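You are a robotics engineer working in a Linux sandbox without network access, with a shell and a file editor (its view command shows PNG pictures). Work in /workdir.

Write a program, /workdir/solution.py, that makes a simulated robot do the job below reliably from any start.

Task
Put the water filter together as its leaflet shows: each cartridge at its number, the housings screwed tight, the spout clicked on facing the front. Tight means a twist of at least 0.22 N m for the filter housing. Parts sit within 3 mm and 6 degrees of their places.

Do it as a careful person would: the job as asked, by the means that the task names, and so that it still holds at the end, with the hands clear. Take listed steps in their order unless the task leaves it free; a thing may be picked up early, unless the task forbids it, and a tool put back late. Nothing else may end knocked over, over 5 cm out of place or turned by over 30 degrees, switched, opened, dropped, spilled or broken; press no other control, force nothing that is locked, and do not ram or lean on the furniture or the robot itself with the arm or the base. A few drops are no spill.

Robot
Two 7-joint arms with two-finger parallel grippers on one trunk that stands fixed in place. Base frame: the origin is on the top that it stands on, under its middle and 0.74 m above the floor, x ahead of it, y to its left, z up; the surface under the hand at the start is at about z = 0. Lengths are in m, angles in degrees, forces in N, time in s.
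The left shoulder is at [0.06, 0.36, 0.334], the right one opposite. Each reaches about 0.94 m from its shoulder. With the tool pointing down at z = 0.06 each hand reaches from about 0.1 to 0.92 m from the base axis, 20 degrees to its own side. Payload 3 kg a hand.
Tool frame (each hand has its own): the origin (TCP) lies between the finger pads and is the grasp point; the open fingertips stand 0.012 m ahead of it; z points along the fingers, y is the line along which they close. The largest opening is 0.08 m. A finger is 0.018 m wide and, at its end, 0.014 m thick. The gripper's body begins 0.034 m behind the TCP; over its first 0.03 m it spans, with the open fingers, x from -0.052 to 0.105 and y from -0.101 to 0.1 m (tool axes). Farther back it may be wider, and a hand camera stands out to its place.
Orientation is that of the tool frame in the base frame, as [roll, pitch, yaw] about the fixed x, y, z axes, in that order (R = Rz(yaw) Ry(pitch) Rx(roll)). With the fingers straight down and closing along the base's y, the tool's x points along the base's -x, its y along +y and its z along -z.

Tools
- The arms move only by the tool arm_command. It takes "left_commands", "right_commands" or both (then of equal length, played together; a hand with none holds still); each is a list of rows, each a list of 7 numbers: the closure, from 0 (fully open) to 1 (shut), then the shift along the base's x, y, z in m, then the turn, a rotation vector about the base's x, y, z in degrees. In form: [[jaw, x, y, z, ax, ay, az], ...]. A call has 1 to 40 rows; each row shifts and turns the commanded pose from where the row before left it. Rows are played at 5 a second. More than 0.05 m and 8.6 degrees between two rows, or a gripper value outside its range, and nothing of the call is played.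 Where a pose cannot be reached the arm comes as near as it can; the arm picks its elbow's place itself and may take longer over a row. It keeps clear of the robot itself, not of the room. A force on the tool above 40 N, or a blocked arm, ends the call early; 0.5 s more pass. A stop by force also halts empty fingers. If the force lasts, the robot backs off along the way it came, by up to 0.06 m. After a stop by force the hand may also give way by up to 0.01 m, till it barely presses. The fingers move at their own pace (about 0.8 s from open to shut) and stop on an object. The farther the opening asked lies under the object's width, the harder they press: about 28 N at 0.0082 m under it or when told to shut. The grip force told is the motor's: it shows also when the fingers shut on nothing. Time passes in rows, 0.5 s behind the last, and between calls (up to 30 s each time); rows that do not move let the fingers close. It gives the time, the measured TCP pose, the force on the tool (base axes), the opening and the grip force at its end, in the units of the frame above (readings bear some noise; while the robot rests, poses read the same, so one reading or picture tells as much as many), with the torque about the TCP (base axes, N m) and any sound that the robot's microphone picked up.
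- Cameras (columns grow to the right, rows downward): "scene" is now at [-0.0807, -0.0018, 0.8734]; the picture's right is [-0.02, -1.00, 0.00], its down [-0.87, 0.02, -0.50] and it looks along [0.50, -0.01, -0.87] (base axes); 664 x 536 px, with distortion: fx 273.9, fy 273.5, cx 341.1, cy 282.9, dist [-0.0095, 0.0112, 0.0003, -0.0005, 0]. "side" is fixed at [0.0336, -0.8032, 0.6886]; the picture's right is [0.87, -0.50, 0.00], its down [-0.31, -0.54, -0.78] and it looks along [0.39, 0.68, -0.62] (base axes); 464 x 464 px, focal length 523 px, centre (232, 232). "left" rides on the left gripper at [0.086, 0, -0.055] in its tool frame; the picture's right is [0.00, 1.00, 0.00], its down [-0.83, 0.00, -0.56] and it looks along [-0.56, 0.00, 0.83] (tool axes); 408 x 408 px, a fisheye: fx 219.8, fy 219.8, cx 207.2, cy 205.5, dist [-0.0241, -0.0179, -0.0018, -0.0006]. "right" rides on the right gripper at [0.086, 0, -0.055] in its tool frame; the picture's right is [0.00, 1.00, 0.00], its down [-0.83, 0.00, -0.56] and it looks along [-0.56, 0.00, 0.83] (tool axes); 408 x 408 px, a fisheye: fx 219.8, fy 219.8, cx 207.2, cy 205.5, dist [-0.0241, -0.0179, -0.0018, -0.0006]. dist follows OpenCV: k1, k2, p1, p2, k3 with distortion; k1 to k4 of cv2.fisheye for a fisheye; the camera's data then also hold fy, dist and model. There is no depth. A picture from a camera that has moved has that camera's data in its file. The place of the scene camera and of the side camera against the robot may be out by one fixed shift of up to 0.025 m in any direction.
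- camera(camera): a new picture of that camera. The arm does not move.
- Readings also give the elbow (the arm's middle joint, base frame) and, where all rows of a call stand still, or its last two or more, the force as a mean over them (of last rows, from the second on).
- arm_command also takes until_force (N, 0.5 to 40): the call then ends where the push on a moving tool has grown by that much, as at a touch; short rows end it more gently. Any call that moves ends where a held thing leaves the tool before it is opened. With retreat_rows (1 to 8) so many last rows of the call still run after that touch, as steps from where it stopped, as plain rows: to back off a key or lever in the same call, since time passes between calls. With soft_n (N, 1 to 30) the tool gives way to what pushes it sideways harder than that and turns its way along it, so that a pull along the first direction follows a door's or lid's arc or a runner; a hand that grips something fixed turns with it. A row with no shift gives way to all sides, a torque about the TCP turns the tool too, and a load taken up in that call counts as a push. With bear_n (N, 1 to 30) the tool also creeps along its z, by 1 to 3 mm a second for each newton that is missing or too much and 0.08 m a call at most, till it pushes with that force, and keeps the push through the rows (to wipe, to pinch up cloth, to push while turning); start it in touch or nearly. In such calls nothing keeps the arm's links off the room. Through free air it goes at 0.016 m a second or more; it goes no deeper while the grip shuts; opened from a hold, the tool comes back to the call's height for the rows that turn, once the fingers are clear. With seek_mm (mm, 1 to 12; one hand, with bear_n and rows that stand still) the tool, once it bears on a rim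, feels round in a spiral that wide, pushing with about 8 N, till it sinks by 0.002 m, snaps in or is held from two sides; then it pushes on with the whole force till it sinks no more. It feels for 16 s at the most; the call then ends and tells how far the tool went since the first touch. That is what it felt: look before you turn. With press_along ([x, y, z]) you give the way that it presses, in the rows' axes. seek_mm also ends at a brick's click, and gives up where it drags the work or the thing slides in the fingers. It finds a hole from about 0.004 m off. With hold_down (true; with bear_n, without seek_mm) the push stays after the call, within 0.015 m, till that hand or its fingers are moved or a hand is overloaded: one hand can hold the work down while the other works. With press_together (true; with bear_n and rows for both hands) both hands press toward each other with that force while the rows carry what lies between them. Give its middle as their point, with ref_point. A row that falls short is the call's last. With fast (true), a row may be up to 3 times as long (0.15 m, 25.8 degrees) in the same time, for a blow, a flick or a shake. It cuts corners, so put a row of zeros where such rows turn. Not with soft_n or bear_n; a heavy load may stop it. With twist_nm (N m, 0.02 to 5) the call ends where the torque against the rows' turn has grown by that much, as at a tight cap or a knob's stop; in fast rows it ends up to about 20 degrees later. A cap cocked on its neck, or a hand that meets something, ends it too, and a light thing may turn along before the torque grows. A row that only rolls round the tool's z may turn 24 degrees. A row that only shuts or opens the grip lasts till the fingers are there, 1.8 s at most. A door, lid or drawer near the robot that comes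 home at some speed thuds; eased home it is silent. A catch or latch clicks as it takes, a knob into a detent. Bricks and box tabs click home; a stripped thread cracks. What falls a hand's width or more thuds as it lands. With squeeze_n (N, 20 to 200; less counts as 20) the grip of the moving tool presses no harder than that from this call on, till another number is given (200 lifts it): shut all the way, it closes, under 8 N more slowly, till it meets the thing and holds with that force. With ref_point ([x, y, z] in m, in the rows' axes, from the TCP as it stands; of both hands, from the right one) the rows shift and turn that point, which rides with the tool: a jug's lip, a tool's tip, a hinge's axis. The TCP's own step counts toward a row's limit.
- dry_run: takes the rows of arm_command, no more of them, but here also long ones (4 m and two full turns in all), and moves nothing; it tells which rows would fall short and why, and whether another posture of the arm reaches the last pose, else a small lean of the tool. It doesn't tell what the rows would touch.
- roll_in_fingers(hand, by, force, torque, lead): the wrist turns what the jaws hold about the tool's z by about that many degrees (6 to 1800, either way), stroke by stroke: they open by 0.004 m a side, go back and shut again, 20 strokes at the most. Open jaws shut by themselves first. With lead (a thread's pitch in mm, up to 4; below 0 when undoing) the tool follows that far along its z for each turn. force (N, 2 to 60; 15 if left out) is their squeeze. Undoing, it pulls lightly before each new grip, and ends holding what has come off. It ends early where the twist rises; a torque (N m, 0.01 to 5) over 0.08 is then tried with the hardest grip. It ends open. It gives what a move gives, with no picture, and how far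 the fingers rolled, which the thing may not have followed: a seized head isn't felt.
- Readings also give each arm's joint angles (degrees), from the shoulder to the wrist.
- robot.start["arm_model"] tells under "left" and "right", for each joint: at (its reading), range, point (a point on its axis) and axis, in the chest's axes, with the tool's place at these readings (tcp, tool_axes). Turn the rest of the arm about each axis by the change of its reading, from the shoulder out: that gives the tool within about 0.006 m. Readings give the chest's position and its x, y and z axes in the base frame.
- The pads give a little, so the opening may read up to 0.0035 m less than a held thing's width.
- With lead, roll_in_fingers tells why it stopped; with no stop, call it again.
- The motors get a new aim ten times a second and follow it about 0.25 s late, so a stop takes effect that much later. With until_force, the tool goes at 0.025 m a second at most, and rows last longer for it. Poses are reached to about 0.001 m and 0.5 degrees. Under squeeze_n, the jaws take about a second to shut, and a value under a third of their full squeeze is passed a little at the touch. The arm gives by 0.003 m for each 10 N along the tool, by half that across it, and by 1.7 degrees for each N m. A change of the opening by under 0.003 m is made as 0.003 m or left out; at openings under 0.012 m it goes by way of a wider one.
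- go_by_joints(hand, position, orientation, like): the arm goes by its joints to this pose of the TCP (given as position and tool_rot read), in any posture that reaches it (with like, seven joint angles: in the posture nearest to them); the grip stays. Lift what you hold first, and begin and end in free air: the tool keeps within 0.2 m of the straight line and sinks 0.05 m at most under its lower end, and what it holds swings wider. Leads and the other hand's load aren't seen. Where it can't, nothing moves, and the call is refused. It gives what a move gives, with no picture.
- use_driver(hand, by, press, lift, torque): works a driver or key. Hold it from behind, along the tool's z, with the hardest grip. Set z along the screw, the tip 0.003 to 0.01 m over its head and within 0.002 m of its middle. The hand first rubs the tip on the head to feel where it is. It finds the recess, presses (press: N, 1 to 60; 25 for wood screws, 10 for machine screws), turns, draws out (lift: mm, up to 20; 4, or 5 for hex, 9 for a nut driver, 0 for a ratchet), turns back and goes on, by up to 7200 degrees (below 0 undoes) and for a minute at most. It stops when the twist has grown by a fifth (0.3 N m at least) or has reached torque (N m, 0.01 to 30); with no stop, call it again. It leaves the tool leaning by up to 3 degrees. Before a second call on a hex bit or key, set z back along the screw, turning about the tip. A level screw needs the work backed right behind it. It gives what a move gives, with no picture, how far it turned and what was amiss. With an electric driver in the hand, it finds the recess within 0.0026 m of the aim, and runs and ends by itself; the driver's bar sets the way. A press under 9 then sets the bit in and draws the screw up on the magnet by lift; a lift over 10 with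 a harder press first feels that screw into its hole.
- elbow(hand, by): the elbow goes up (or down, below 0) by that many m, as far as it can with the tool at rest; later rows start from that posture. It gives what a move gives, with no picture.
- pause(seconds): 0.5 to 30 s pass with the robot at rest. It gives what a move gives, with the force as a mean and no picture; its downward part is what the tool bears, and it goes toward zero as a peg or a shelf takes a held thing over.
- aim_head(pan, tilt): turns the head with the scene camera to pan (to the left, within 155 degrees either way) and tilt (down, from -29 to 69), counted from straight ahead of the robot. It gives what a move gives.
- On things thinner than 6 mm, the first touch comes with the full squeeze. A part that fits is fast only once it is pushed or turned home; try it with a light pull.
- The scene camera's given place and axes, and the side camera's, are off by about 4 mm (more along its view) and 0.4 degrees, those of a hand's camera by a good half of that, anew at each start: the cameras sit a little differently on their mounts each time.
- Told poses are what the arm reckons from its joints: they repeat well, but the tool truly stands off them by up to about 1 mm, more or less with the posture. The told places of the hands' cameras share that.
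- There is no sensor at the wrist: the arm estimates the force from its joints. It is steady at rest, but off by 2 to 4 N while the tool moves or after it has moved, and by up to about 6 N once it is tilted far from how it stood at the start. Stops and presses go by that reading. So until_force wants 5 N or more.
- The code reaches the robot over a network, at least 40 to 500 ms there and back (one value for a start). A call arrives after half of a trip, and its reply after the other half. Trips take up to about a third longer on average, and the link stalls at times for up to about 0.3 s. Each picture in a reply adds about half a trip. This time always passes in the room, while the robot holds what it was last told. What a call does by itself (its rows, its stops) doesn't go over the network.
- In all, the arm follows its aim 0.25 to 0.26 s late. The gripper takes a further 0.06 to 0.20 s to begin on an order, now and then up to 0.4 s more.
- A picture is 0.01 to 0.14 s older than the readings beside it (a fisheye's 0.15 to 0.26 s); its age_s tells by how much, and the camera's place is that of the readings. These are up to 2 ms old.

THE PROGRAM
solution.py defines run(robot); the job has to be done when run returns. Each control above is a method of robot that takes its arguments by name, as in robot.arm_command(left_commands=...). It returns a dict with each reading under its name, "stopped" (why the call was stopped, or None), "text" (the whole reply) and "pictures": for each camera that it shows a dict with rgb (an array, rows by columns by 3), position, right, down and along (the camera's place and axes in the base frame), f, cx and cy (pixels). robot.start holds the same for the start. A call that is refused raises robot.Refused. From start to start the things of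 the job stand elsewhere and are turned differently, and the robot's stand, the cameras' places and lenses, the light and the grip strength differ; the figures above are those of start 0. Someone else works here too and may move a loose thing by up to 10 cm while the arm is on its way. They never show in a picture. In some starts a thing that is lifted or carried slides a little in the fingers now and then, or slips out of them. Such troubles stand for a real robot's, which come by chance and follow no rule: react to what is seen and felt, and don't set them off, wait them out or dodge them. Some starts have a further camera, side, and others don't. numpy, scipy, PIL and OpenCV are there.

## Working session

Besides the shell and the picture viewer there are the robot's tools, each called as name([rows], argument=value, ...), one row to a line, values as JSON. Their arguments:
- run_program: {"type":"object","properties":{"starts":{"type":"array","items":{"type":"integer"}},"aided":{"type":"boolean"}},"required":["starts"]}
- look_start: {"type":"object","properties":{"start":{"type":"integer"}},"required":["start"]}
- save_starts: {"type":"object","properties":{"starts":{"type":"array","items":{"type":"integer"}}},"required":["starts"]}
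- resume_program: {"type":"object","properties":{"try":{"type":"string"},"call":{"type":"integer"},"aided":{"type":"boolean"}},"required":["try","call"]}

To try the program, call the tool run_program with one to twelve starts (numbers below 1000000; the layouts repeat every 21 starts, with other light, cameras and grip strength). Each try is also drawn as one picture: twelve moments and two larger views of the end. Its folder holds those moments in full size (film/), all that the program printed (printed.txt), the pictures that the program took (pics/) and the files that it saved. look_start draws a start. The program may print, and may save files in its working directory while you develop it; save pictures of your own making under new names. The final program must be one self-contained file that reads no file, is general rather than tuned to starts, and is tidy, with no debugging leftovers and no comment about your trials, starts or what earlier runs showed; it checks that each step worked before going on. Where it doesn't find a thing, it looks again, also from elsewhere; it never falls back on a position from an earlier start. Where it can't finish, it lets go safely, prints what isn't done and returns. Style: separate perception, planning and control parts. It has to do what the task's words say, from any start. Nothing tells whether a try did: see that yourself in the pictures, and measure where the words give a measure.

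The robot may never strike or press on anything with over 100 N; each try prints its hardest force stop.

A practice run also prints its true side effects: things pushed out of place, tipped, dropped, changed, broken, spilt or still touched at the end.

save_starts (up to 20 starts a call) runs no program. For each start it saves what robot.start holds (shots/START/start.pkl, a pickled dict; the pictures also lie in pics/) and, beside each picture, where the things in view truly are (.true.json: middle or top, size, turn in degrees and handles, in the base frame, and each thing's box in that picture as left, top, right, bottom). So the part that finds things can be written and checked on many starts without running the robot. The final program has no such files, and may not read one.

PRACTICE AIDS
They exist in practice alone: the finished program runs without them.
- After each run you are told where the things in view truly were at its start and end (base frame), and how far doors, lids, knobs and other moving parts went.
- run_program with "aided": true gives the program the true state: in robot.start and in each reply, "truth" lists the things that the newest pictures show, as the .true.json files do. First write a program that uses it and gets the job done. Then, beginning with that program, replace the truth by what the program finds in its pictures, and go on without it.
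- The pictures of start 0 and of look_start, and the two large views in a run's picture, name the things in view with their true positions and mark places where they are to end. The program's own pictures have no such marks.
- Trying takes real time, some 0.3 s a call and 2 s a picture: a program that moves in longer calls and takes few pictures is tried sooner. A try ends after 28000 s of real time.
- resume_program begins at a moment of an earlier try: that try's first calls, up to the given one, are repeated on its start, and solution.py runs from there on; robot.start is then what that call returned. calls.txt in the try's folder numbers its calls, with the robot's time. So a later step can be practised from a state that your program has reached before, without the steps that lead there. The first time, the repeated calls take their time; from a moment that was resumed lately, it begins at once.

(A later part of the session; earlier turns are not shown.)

View /workdir/v/a.png

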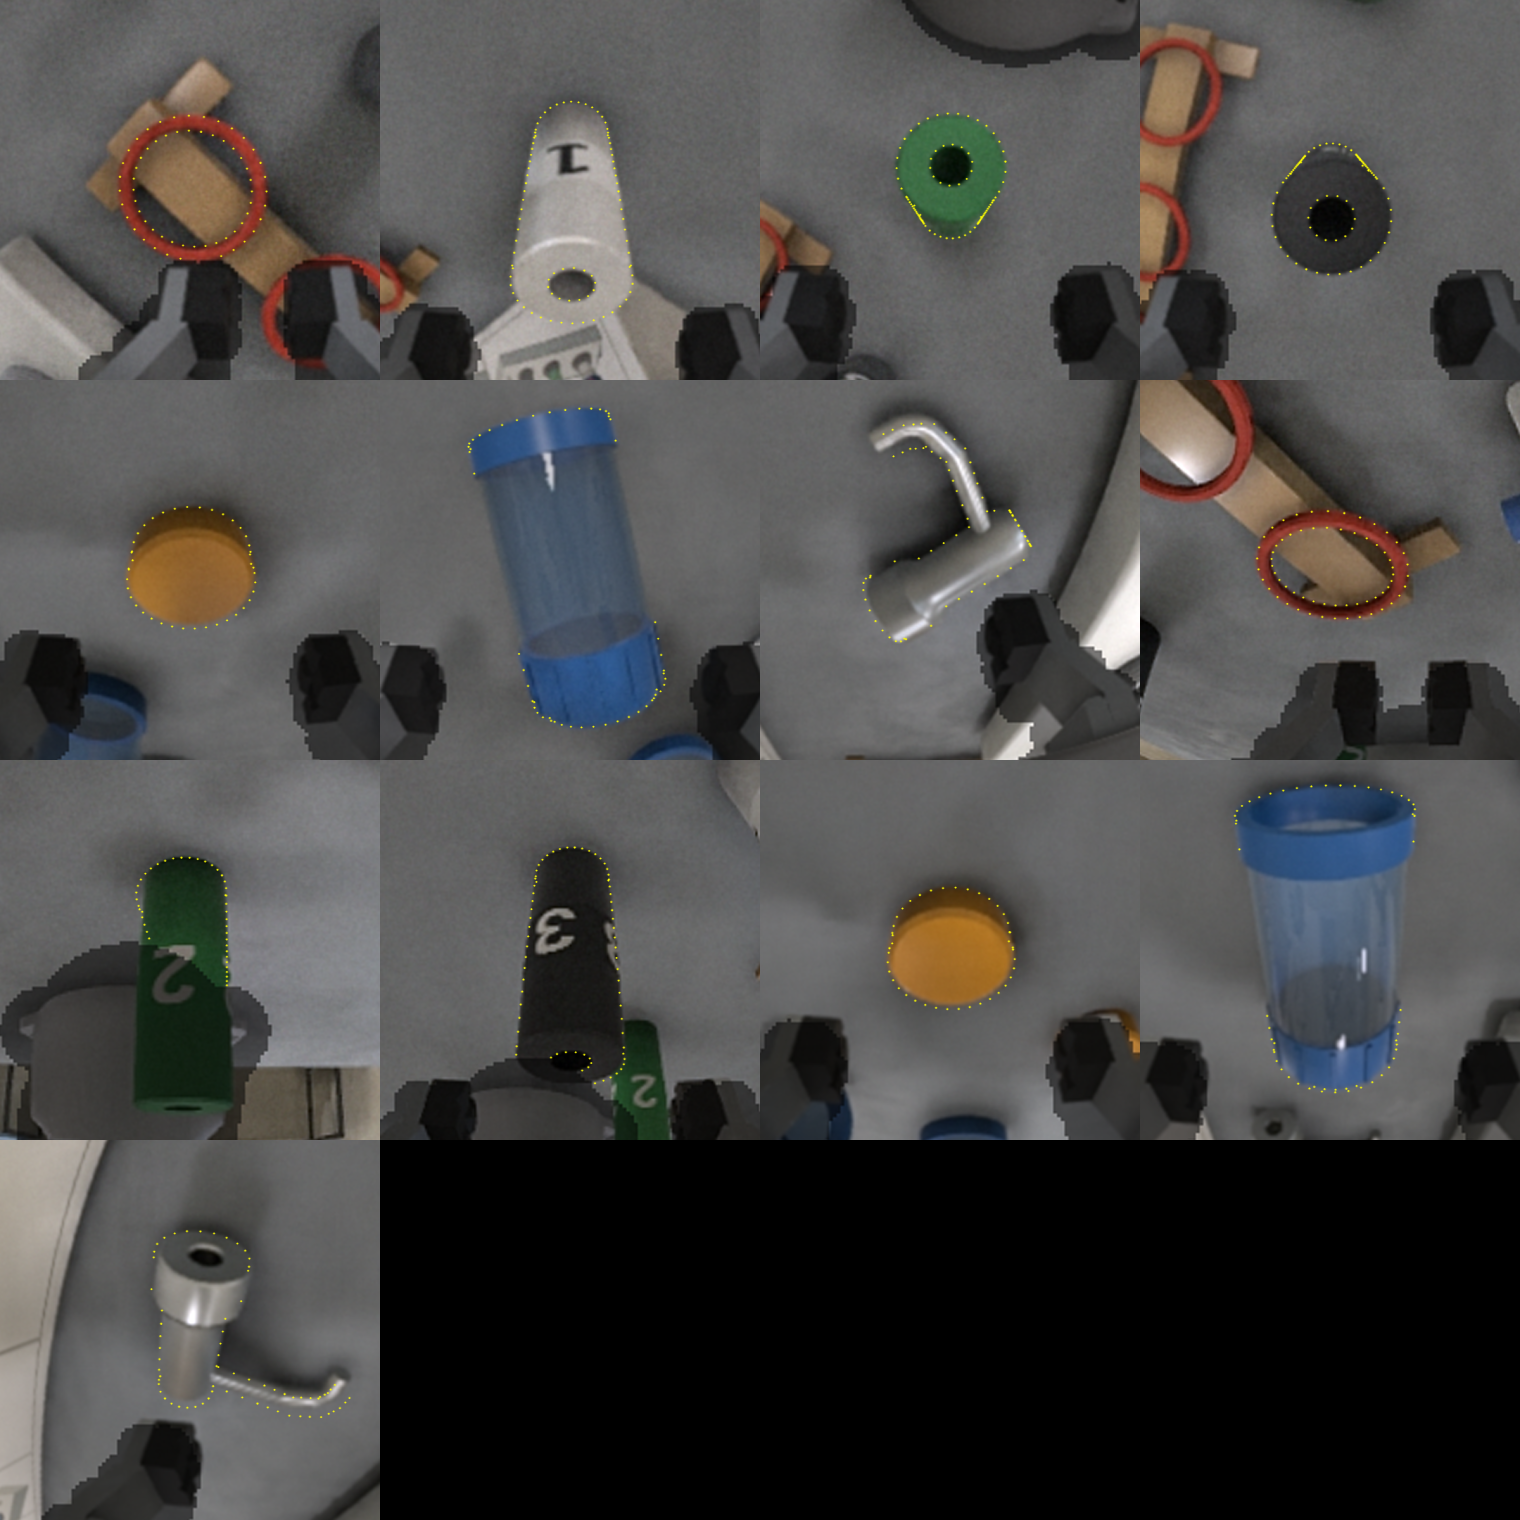

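```bash
cd /workdir && ls -la . src dev && wc -l src/* && cat src/a_geometry.py src/b_things.py
```

```text
.:
total 128
drwxr-xr-x 10 agent agent  4096 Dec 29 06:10 .
drwxr-xr-x 22 root  root   4096 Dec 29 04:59 ..
drwx------  3 agent agent  4096 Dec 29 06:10 .config
drwxr-xr-x  2 agent agent  4096 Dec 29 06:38 dev
-rwxr-xr-x  1 agent agent    46 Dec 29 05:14 last.sh
drwxr-xr-x  2 agent agent  4096 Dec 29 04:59 pics
drwxr-xr-x 32 agent agent  4096 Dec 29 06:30 runs
drwxr-xr-x 26 agent agent  4096 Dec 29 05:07 shots
-rw-r--r--  1 agent agent 43978 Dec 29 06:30 solution.py
drwxr-xr-x  2 agent agent  4096 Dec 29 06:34 src
drwxr-xr-x  3 agent agent  4096 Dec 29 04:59 start0
-rw-r--r--  1 agent agent 36206 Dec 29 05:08 truth_all.txt
-rw-r--r--  1 agent agent   272 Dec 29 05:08 util_truth.py
drwxr-xr-x  2 agent agent  4096 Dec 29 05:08 v

dev:
total 112
drwxr-xr-x  2 agent agent 4096 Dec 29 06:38 .
drwxr-xr-x 10 agent agent 4096 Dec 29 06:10 ..
-rw-r--r--  1 agent agent 2130 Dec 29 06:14 an10.py
-rw-r--r--  1 agent agent 2344 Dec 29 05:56 an10b.py
-rw-r--r--  1 agent agent 1296 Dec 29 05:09 e1.py
-rw-r--r--  1 agent agent 2341 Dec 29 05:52 e10.py
-rw-r--r--  1 agent agent 2830 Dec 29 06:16 e11.py
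-rw-r--r--  1 agent agent 1248 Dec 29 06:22 e12.py
-rw-r--r--  1 agent agent 1794 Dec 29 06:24 e13.py
-rw-r--r--  1 agent agent 2097 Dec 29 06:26 e14.py
-rw-r--r--  1 agent agent 4141 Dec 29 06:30 e15.py
-rw-r--r--  1 agent agent 1008 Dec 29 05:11 e2.py
-rw-r--r--  1 agent agent  961 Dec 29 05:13 e3.py
-rw-r--r--  1 agent agent 1490 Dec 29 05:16 e4.py
-rw-r--r--  1 agent agent 1473 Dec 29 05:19 e5.py
-rw-r--r--  1 agent agent  611 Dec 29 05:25 e6.py
-rw-r--r--  1 agent agent 1706 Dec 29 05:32 e7.py
-rw-r--r--  1 agent agent 1691 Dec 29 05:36 e8.py
-rw-r--r--  1 agent agent 3163 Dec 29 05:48 e9.py
-rw-r--r--  1 agent agent 2489 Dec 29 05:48 kin.py
-rw-r--r--  1 agent agent 3863 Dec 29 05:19 lib0.py
-rw-r--r--  1 agent agent 2797 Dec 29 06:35 offline.py
-rw-r--r--  1 agent agent 1099 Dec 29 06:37 p1.py
-rw-r--r--  1 agent agent 1977 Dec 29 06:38 p2.py
-rw-r--r--  1 agent agent  998 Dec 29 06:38 truthlib.py
-rw-r--r--  1 agent agent 4259 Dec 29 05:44 vis.py

src:
total 80
drwxr-xr-x  2 agent agent  4096 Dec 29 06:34 .
drwxr-xr-x 10 agent agent  4096 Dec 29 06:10 ..
-rw-r--r--  1 agent agent  5198 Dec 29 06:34 a_geometry.py
-rw-r--r--  1 agent agent 10336 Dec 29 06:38 b_things.py
-rw-r--r--  1 agent agent  7789 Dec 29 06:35 c_robot.py
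-rw-r--r--  1 agent agent 17704 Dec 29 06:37 d_perception.py
-rw-r--r--  1 agent agent 12327 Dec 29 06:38 e_planning.py
-rw-r--r--  1 agent agent  4838 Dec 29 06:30 f_control.py
  156 src/a_geometry.py
  195 src/b_things.py
  124 src/c_robot.py
  314 src/d_perception.py
  234 src/e_planning.py
  121 src/f_control.py
 1144 total
"""Assembles the water filter: rings, cartridges, caps, housings, spout.

The file has five parts: geometry, the models of things and robot, perception, planning and control,
followed by the job itself. Lengths are in metres, angles in degrees, poses are 4 x 4 matrices.
"""
import copy
import itertools

import cv2
import numpy as np
from scipy.spatial import ConvexHull
from scipy.spatial.transform import Rotation

HANDS = ("left", "right")
X, Y, Z = np.eye(3)


class Setback(Exception):
    """A step did not work out; it may be tried again."""


# ======================================================================================
# Geometry
# ======================================================================================

def shift(*offset):
    pose = np.eye(4)
    pose[:3, 3] = np.ravel(offset)
    return pose


def turn(axis, degrees=1.0):
    pose = np.eye(4)
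    pose[:3, :3] = Rotation.from_rotvec(np.multiply(axis, degrees), degrees=True).as_matrix()
    return pose


def frame(position, axes):
    pose = shift(position)
    pose[:3, :3] = axes
    return pose


def inverse(pose):
    return frame(-pose[:3, 3] @ pose[:3, :3], pose[:3, :3].T)


def carry(pose, points):
    """Points moved by one pose, or by each of a stack of poses."""
    offset = pose[:3, 3] if pose.ndim == 2 else pose[:, None, :3, 3]
    return points @ np.swapaxes(pose[..., :3, :3], -1, -2) + offset


def length(vectors):
    return np.sqrt(np.einsum("...i,...i", vectors, vectors))


def unit(vectors):
    return vectors / (length(vectors)[..., None] + 1e-12)


def angle_between(a, b):
    return np.degrees(np.arccos(np.clip(unit(a) @ unit(b), -1, 1)))


def heading(vector):
    return np.degrees(np.arctan2(vector[1], vector[0]))


def rotation_vectors(rotations):
    """Axis times angle, in radians, for a stack of rotation matrices."""
    sines = (rotations[:, (2, 0, 1), (1, 2, 0)] - rotations[:, (1, 2, 0), (2, 0, 1)]) / 2
    return unit(sines) * np.arctan2(length(sines), (np.trace(rotations, axis1=1, axis2=2) - 1) / 2)[:, None]


def step_between(start, goal):
    """Shift and rotation vector, in the base's axes, that lead from one pose to another."""
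    rotation = Rotation.from_matrix(goal[:3, :3] @ start[:3, :3].T)
    return np.r_[goal[:3, 3] - start[:3, 3], rotation.as_rotvec(degrees=True)]


def stepped(pose, step):
    return frame(pose[:3, 3] + step[:3], turn(step[3:])[:3, :3] @ pose[:3, :3])


def pointing_down(yaw, tilt=0.0):
    """Tool orientation: fingers down, then tilted about their closing line, then turned about z."""
    return turn(Z, yaw) @ turn(Y, 180 + tilt)


def ramp(values, start, end):
    """0 at start, 1 at end, level beyond."""
    return np.clip((values - start) / (end - start), 0, 1)


def ring_of(count):
    angles = np.arange(count) * 2 * np.pi / count
    return np.c_[np.cos(angles), np.sin(angles), np.zeros(count)]


class Block:
    def __init__(self, low, high, axes=np.eye(3)):
        self.middle, self.half, self.axes = np.add(low, high) / 2, np.abs(np.subtract(high, low)) / 2, axes

    def distance(self, points):
        excess = np.abs(points @ self.axes - self.middle) - self.half
        deepest = np.maximum(np.maximum(excess[..., 0], excess[..., 1]), excess[..., 2])
        return length(np.maximum(excess, 0)) + np.minimum(deepest, 0)

    def skin(self):
        lattice = np.array(list(itertools.product(np.linspace(-1, 1, 9), repeat=3)))
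        return (self.middle + self.half * lattice[(np.abs(lattice) == 1).sum(1) >= 2]) @ self.axes.T


class Drum:
    """An upright cylinder, or a tube where a bore is given."""

    def __init__(self, radius, bottom, top, at=(0.0, 0.0), bore=None):
        self.radius, self.bottom, self.top, self.at, self.bore = radius, bottom, top, at, bore

    def distance(self, points):
        reach = np.hypot(points[..., 0] - self.at[0], points[..., 1] - self.at[1])
        side = reach - self.radius if self.bore is None else np.maximum(reach - self.radius, self.bore - reach)
        end = np.maximum(self.bottom - points[..., 2], points[..., 2] - self.top)
        return np.hypot(np.maximum(side, 0), np.maximum(end, 0)) + np.minimum(np.maximum(side, end), 0)

    def skin(self):
        return np.vstack([ring_of(16) * self.radius + (*self.at, z) for z in (self.bottom, self.top)])


class Rod:
    def __init__(self, start, end, radius):
        self.start, self.span, self.radius = np.array(start), np.subtract(end, start), radius

    def distance(self, points):
        offset = points - self.start
        share = np.clip(offset @ self.span / (self.span @ self.span), 0, 1)
        return length(offset - share[..., None] * self.span) - self.radius

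    def skin(self):
        star = np.vstack([np.eye(3), -np.eye(3)]) * self.radius
        return np.vstack([self.start + star, self.start + self.span + star])


class Hull:
    def __init__(self, corners):
        self.planes = np.unique(ConvexHull(corners).equations.round(6), axis=0)

    def distance(self, points):
        return (points @ self.planes[:, :3].T + self.planes[:, 3]).max(-1)


def nearest_surface(solids, points):
    return np.min([solid.distance(points) for solid in solids], axis=0)


# ======================================================================================
# Models of the things
# ======================================================================================

# Weights of red, green and blue under which a surface is brighter than what lies around it.
TONES = {"red": (1, -1, 0), "orange": (1, 0, -1), "wood": (1, 0, -1), "green": (-0.5, 1, -0.5), "blue": (-1, 0, 1),
         "white": (0.33, 0.33, 0.33), "black": (-0.33, -0.33, -0.33), "steel": (0, 0, 0)}
OUTLINE = np.dtype([("point", float, 3), ("tangent", float, 3), ("radius", float), ("side", float),
                    ("tone", float, 3), ("silhouette", bool)])


def outline(points, tangents, colour, radius=0.0, sides=(1, -1), silhouette=True):
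    """Samples of a curve, thickened by a radius, whose borders show as edges in a picture."""
    samples = np.zeros((len(sides), len(points)), OUTLINE)
    samples["point"], samples["tangent"], samples["radius"] = points, unit(np.asarray(tangents, float)), radius
    samples["side"], samples["tone"], samples["silhouette"] = np.array(sides)[:, None], TONES[colour], silhouette
    return samples.ravel()


def rim(radius, z, colour, rounding=0.0, at=(0.0, 0.0), count=32, **options):
    spokes = ring_of(count)
    return outline(spokes * (radius - rounding) + (*at, z), np.cross(Z, spokes), colour, rounding, **options)


def flanks(radius, bottom, top, colour, at=(0.0, 0.0)):
    count = max(2, round((top - bottom) / 0.005))
    return outline(np.linspace((*at, bottom), (*at, top), count), Z, colour, radius)


def border(corners, colour, spacing=0.005, closed=True, inset=0.003):
    """The straight edges of a flat patch whose corners run anticlockwise as seen by the camera."""
    corners, edges = np.array(corners, float), []
    for start, end in zip(corners, np.roll(corners, -1, 0) if closed else corners[1:]):
        along, count = unit(end - start), max(2, round(np.linalg.norm(end - start) / spacing))
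        points = np.linspace(start + inset * along, end - inset * along, count)
        edges.append(outline(points, along, colour, sides=(1,), silhouette=False))
    return np.concatenate(edges)


def rectangle(x, y, z, depth, width):
    return [(x + a * depth / 2, y + b * width / 2, z) for a, b in ((-1, -1), (1, -1), (1, 1), (-1, 1))]


def filling(radius, bottom, top, levels, at=(0.0, 0.0)):
    """Points inside an upright cylinder."""
    spokes = np.vstack([ring_of(6), np.zeros(3)]) * radius
    return np.vstack([spokes + (*at, z) for z in np.linspace(bottom, top, levels)])


def grid(xs, ys, z):
    return np.array([(x, y, z) for x in xs for y in ys])


class Kind:
    """What things of one sort have in common. The frame's origin is the middle of the foot, z points up."""

    def __init__(self, name, radius, height, solids, edges, colours, bounds=None, symmetric=True):
        self.name, self.radius, self.height, self.symmetric = name, radius, height, symmetric
        self.solids, self.edges, self.colours = solids, np.concatenate(edges), colours
        self.bounds = Block(*(bounds or ((-radius, -radius, 0), (radius, radius, height))))
        self.middle = np.array([0, 0, height / 2])
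        self.weight = sum(max(weight, 0) for _, _, weight in colours)
        self.skin = np.vstack([solid.skin() for solid in solids])


class Thing:
    def __init__(self, kind, pose):
        self.kind, self.pose = kind, pose

    @property
    def middle(self):
        return carry(self.pose, self.kind.middle)

    @property
    def lean(self):
        return angle_between(self.pose[:3, 2], Z)

    def distance(self, points):
        local = carry(inverse(self.pose), points)
        distance = self.kind.bounds.distance(local)
        near = distance < 0.06
        if near.any():
            distance[near] = nearest_surface(self.kind.solids, local[near])
        return distance


DECK = 0.038
NECK_RADIUS, NECK_TOP, PEG_TOP = 0.0203, 0.054, 0.060
NECKS = [(0.0, 0.09), (0.0, 0.0), (0.0, -0.09)]
NIPPLE = (0.0, -0.156)
BODY_MIDDLE = -0.022
LABEL_X = -0.0408
RING_RADIUS, RING_WALL = 0.0235, 0.0025
REST_TOP = 0.018
LEAFLET_AXES = turn(Y, 27)[:3, :3]
SPOUT_TUBE = np.array([(-0.011, 0, 0.051), (-0.03, 0, 0.055), (-0.043, 0, 0.058), (-0.054, 0, 0.055),
                       (-0.058, 0, 0.049), (-0.06, 0, 0.04)])


def base_kind():
    """Its origin lies under the middle neck; the labels face -x."""
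    raised = [Drum(NECK_RADIUS, DECK, NECK_TOP, at, bore=0.0175) for at in NECKS]
    raised += [Drum(0.005, DECK, PEG_TOP, at) for at in NECKS] + [Drum(0.005, DECK, 0.052, NIPPLE)]
    low, high = (-0.055, BODY_MIDDLE - 0.16, 0), (0.055, BODY_MIDDLE + 0.16, DECK)
    inlet = Block((-0.008, high[1], 0.01), (0.008, high[1] + 0.014, 0.028))
    edges = [border(rectangle(0, BODY_MIDDLE, DECK - 0.003, 0.1096, 0.3196), "white", 0.012, inset=0.01),
             border(rectangle(LABEL_X, NECKS[1][1], DECK, 0.0162, 0.0366), "green", 0.003),
             border(rectangle(LABEL_X, NECKS[2][1], DECK, 0.0162, 0.0366), "black", 0.003)]
    edges += [rim(0.0175, NECK_TOP, "black", at=at, sides=(1,), silhouette=False) for at in NECKS]
    colours = [("white", grid((0.045,), np.linspace(-0.17, 0.13, 11), DECK), 1),
               ("white", grid((-0.04, 0), (-0.172, -0.13, -0.045, 0.045, 0.128), DECK), 1),
               ("green", grid((LABEL_X,), NECKS[1][1] + np.array([-0.012, 0.012]), DECK), 0.5),
               ("white", grid((LABEL_X,), NECKS[2][1] + np.array([-0.013, 0.013]), DECK), -0.5),
               ("white", grid((-0.085, 0.085), np.linspace(-0.17, 0.13, 7), 0.02), -0.5)]
    return Kind("base", 0.19, PEG_TOP, [Block(low, high), inlet] + raised, edges, colours,
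                bounds=(low, (0.055, high[1] + 0.014, PEG_TOP)), symmetric=False)


def leaflet_kind():
    """Its origin is the middle of its lower edge; the printed face looks along -x."""
    def on_face(across, up):
        return grid((0,), across, 0) + up * LEAFLET_AXES[:, 2]

    solids = [Block((0, -0.21, 0), (0.012, 0.21, 0.297), LEAFLET_AXES), Block((0.12, -0.21, 0), (0.195, 0.21, 0.25))]
    corners = np.vstack([on_face((0.21,), 0.12), on_face((0.21, -0.21), 0), on_face((-0.21,), 0.12)])
    across = np.linspace(-0.195, 0.195, 9)
    colours = [("white", np.vstack([on_face(across, up) for up in (0.01, 0.04, 0.08)]), 1),
               ("white", grid((-0.02,), across, 0), -0.6), ("white", grid((0.0, 0.02), (-0.235, 0.235), 0), -0.4)]
    return Kind("leaflet", 0.22, 0.265, solids, [border(corners, "white", 0.015, closed=False, inset=0.01)], colours,
                bounds=((0, -0.21, 0), (0.195, 0.21, 0.265)), symmetric=False)


def rest_kind():
    solids = [Block((-0.105, -0.011, 0), (0.105, 0.011, REST_TOP))]
    solids += [Block((x - 0.008, -0.035, 0), (x + 0.008, 0.035, 0.008)) for x in (-0.095, 0.095)]
    colours = [("wood", grid(np.linspace(-0.1, 0.1, 17), (-0.005, 0.005), REST_TOP), 1),
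               ("wood", grid((-0.095, 0.095), (-0.028, 0.028), 0.006), 0.3)]
    return Kind("rest", 0.11, REST_TOP, solids, [border(rectangle(0, 0, REST_TOP, 0.21, 0.022), "wood", 0.01)], colours,
                bounds=((-0.105, -0.035, 0), (0.105, 0.035, REST_TOP)), symmetric=False)


def ring_kind():
    outer = RING_RADIUS + RING_WALL
    return Kind("ring", outer, 2 * RING_WALL, [Drum(outer, 0, 2 * RING_WALL, bore=RING_RADIUS - RING_WALL)],
                [rim(outer, RING_WALL, "red", RING_WALL, silhouette=False)],
                [("red", ring_of(24) * RING_RADIUS + RING_WALL * Z, 1)])


def cartridge_kind(number, colour):
    radius, height = 0.0168, 0.095
    side = "steel" if colour == "white" else colour
    edges = [flanks(radius, 0.004, height - 0.004, side), rim(radius, 0, side), rim(radius, height, colour),
             rim(0.0065, height, "black", count=14, sides=(1,), silhouette=False)]
    around = np.vstack([ring_of(8) * 0.036 + z * Z for z in (0.01, height - 0.01)])
    colours = [(colour, filling(0.012, 0.006, height - 0.006, 6), 1), (colour, around, -0.8)]
    if colour == "white":
        colours.append((colour, ring_of(8) * 0.012 + height * Z, 1))
    return Kind(f"cartridge {number}", radius, height, [Drum(radius, 0, height)], edges, colours)


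def cap_kind():
    radius, height = 0.0197, 0.014
    edges = [flanks(radius, 0.003, height - 0.003, "orange"), rim(radius, 0, "orange"), rim(radius, height, "orange")]
    return Kind("cap", radius, height, [Drum(radius, 0, height)], edges, [("orange", filling(0.016, 0.003, 0.011, 2), 1)])


def housing_kind():
    radius, height = 0.026, 0.104
    solids = [Drum(radius, 0, 0.012), Drum(0.0235, 0, height), Drum(radius, 0.074, 0.1)]
    edges = [rim(radius, 0, "blue"), flanks(radius, 0.002, 0.01, "blue"), flanks(radius, 0.077, 0.097, "blue"),
             rim(radius, 0.1, "blue"), rim(0.022, height, "blue")]
    colours = [("blue", filling(0.02, 0.08, 0.098, 3), 1), ("blue", ring_of(10) * 0.0235 + 0.006 * Z, 0.5),
               ("glass", filling(0.016, 0.025, 0.06, 3), 0.5)]
    return Kind("housing", radius, height, solids, edges, colours)


def spout_kind():
    """Its tube points along -x."""
    solids = [Drum(0.015, 0, 0.017), Drum(0.011, 0, 0.063)]
    solids += [Rod(start, end, 0.00375) for start, end in zip(SPOUT_TUBE, SPOUT_TUBE[1:])]
    tube = np.vstack([np.linspace(start, end, 3, endpoint=False) for start, end in zip(SPOUT_TUBE, SPOUT_TUBE[1:])])
    edges = [rim(0.015, 0, "steel", count=20), flanks(0.015, 0.002, 0.014, "steel"), flanks(0.011, 0.023, 0.058, "steel"),
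             rim(0.011, 0.06, "steel", 0.003, count=20), outline(tube, np.gradient(tube, axis=0), "steel", 0.00375)]
    colours = [("steel", np.vstack([filling(0.011, 0.004, 0.012, 2), filling(0.007, 0.025, 0.058, 3)]), 1),
               ("steel", tube[2:], 1), ("steel", grid((0.035, -0.085), (-0.02, 0.02), 0.01), -0.5)]
    return Kind("spout", 0.015, 0.063, solids, edges, colours,
                bounds=((-0.064, -0.015, 0), (0.015, 0.015, 0.063)), symmetric=False)


BASE, LEAFLET, REST, RING, CAP, HOUSING, SPOUT = (
    base_kind(), leaflet_kind(), rest_kind(), ring_kind(), cap_kind(), housing_kind(), spout_kind())
LYING_SPOUTS = [shift(0, 0, 0.0128) @ turn(X, side * 94) @ shift(-SPOUT.middle) for side in (1, -1)]
CARTRIDGES = [cartridge_kind(number + 1, colour) for number, colour in enumerate(("white", "green", "black"))]
```

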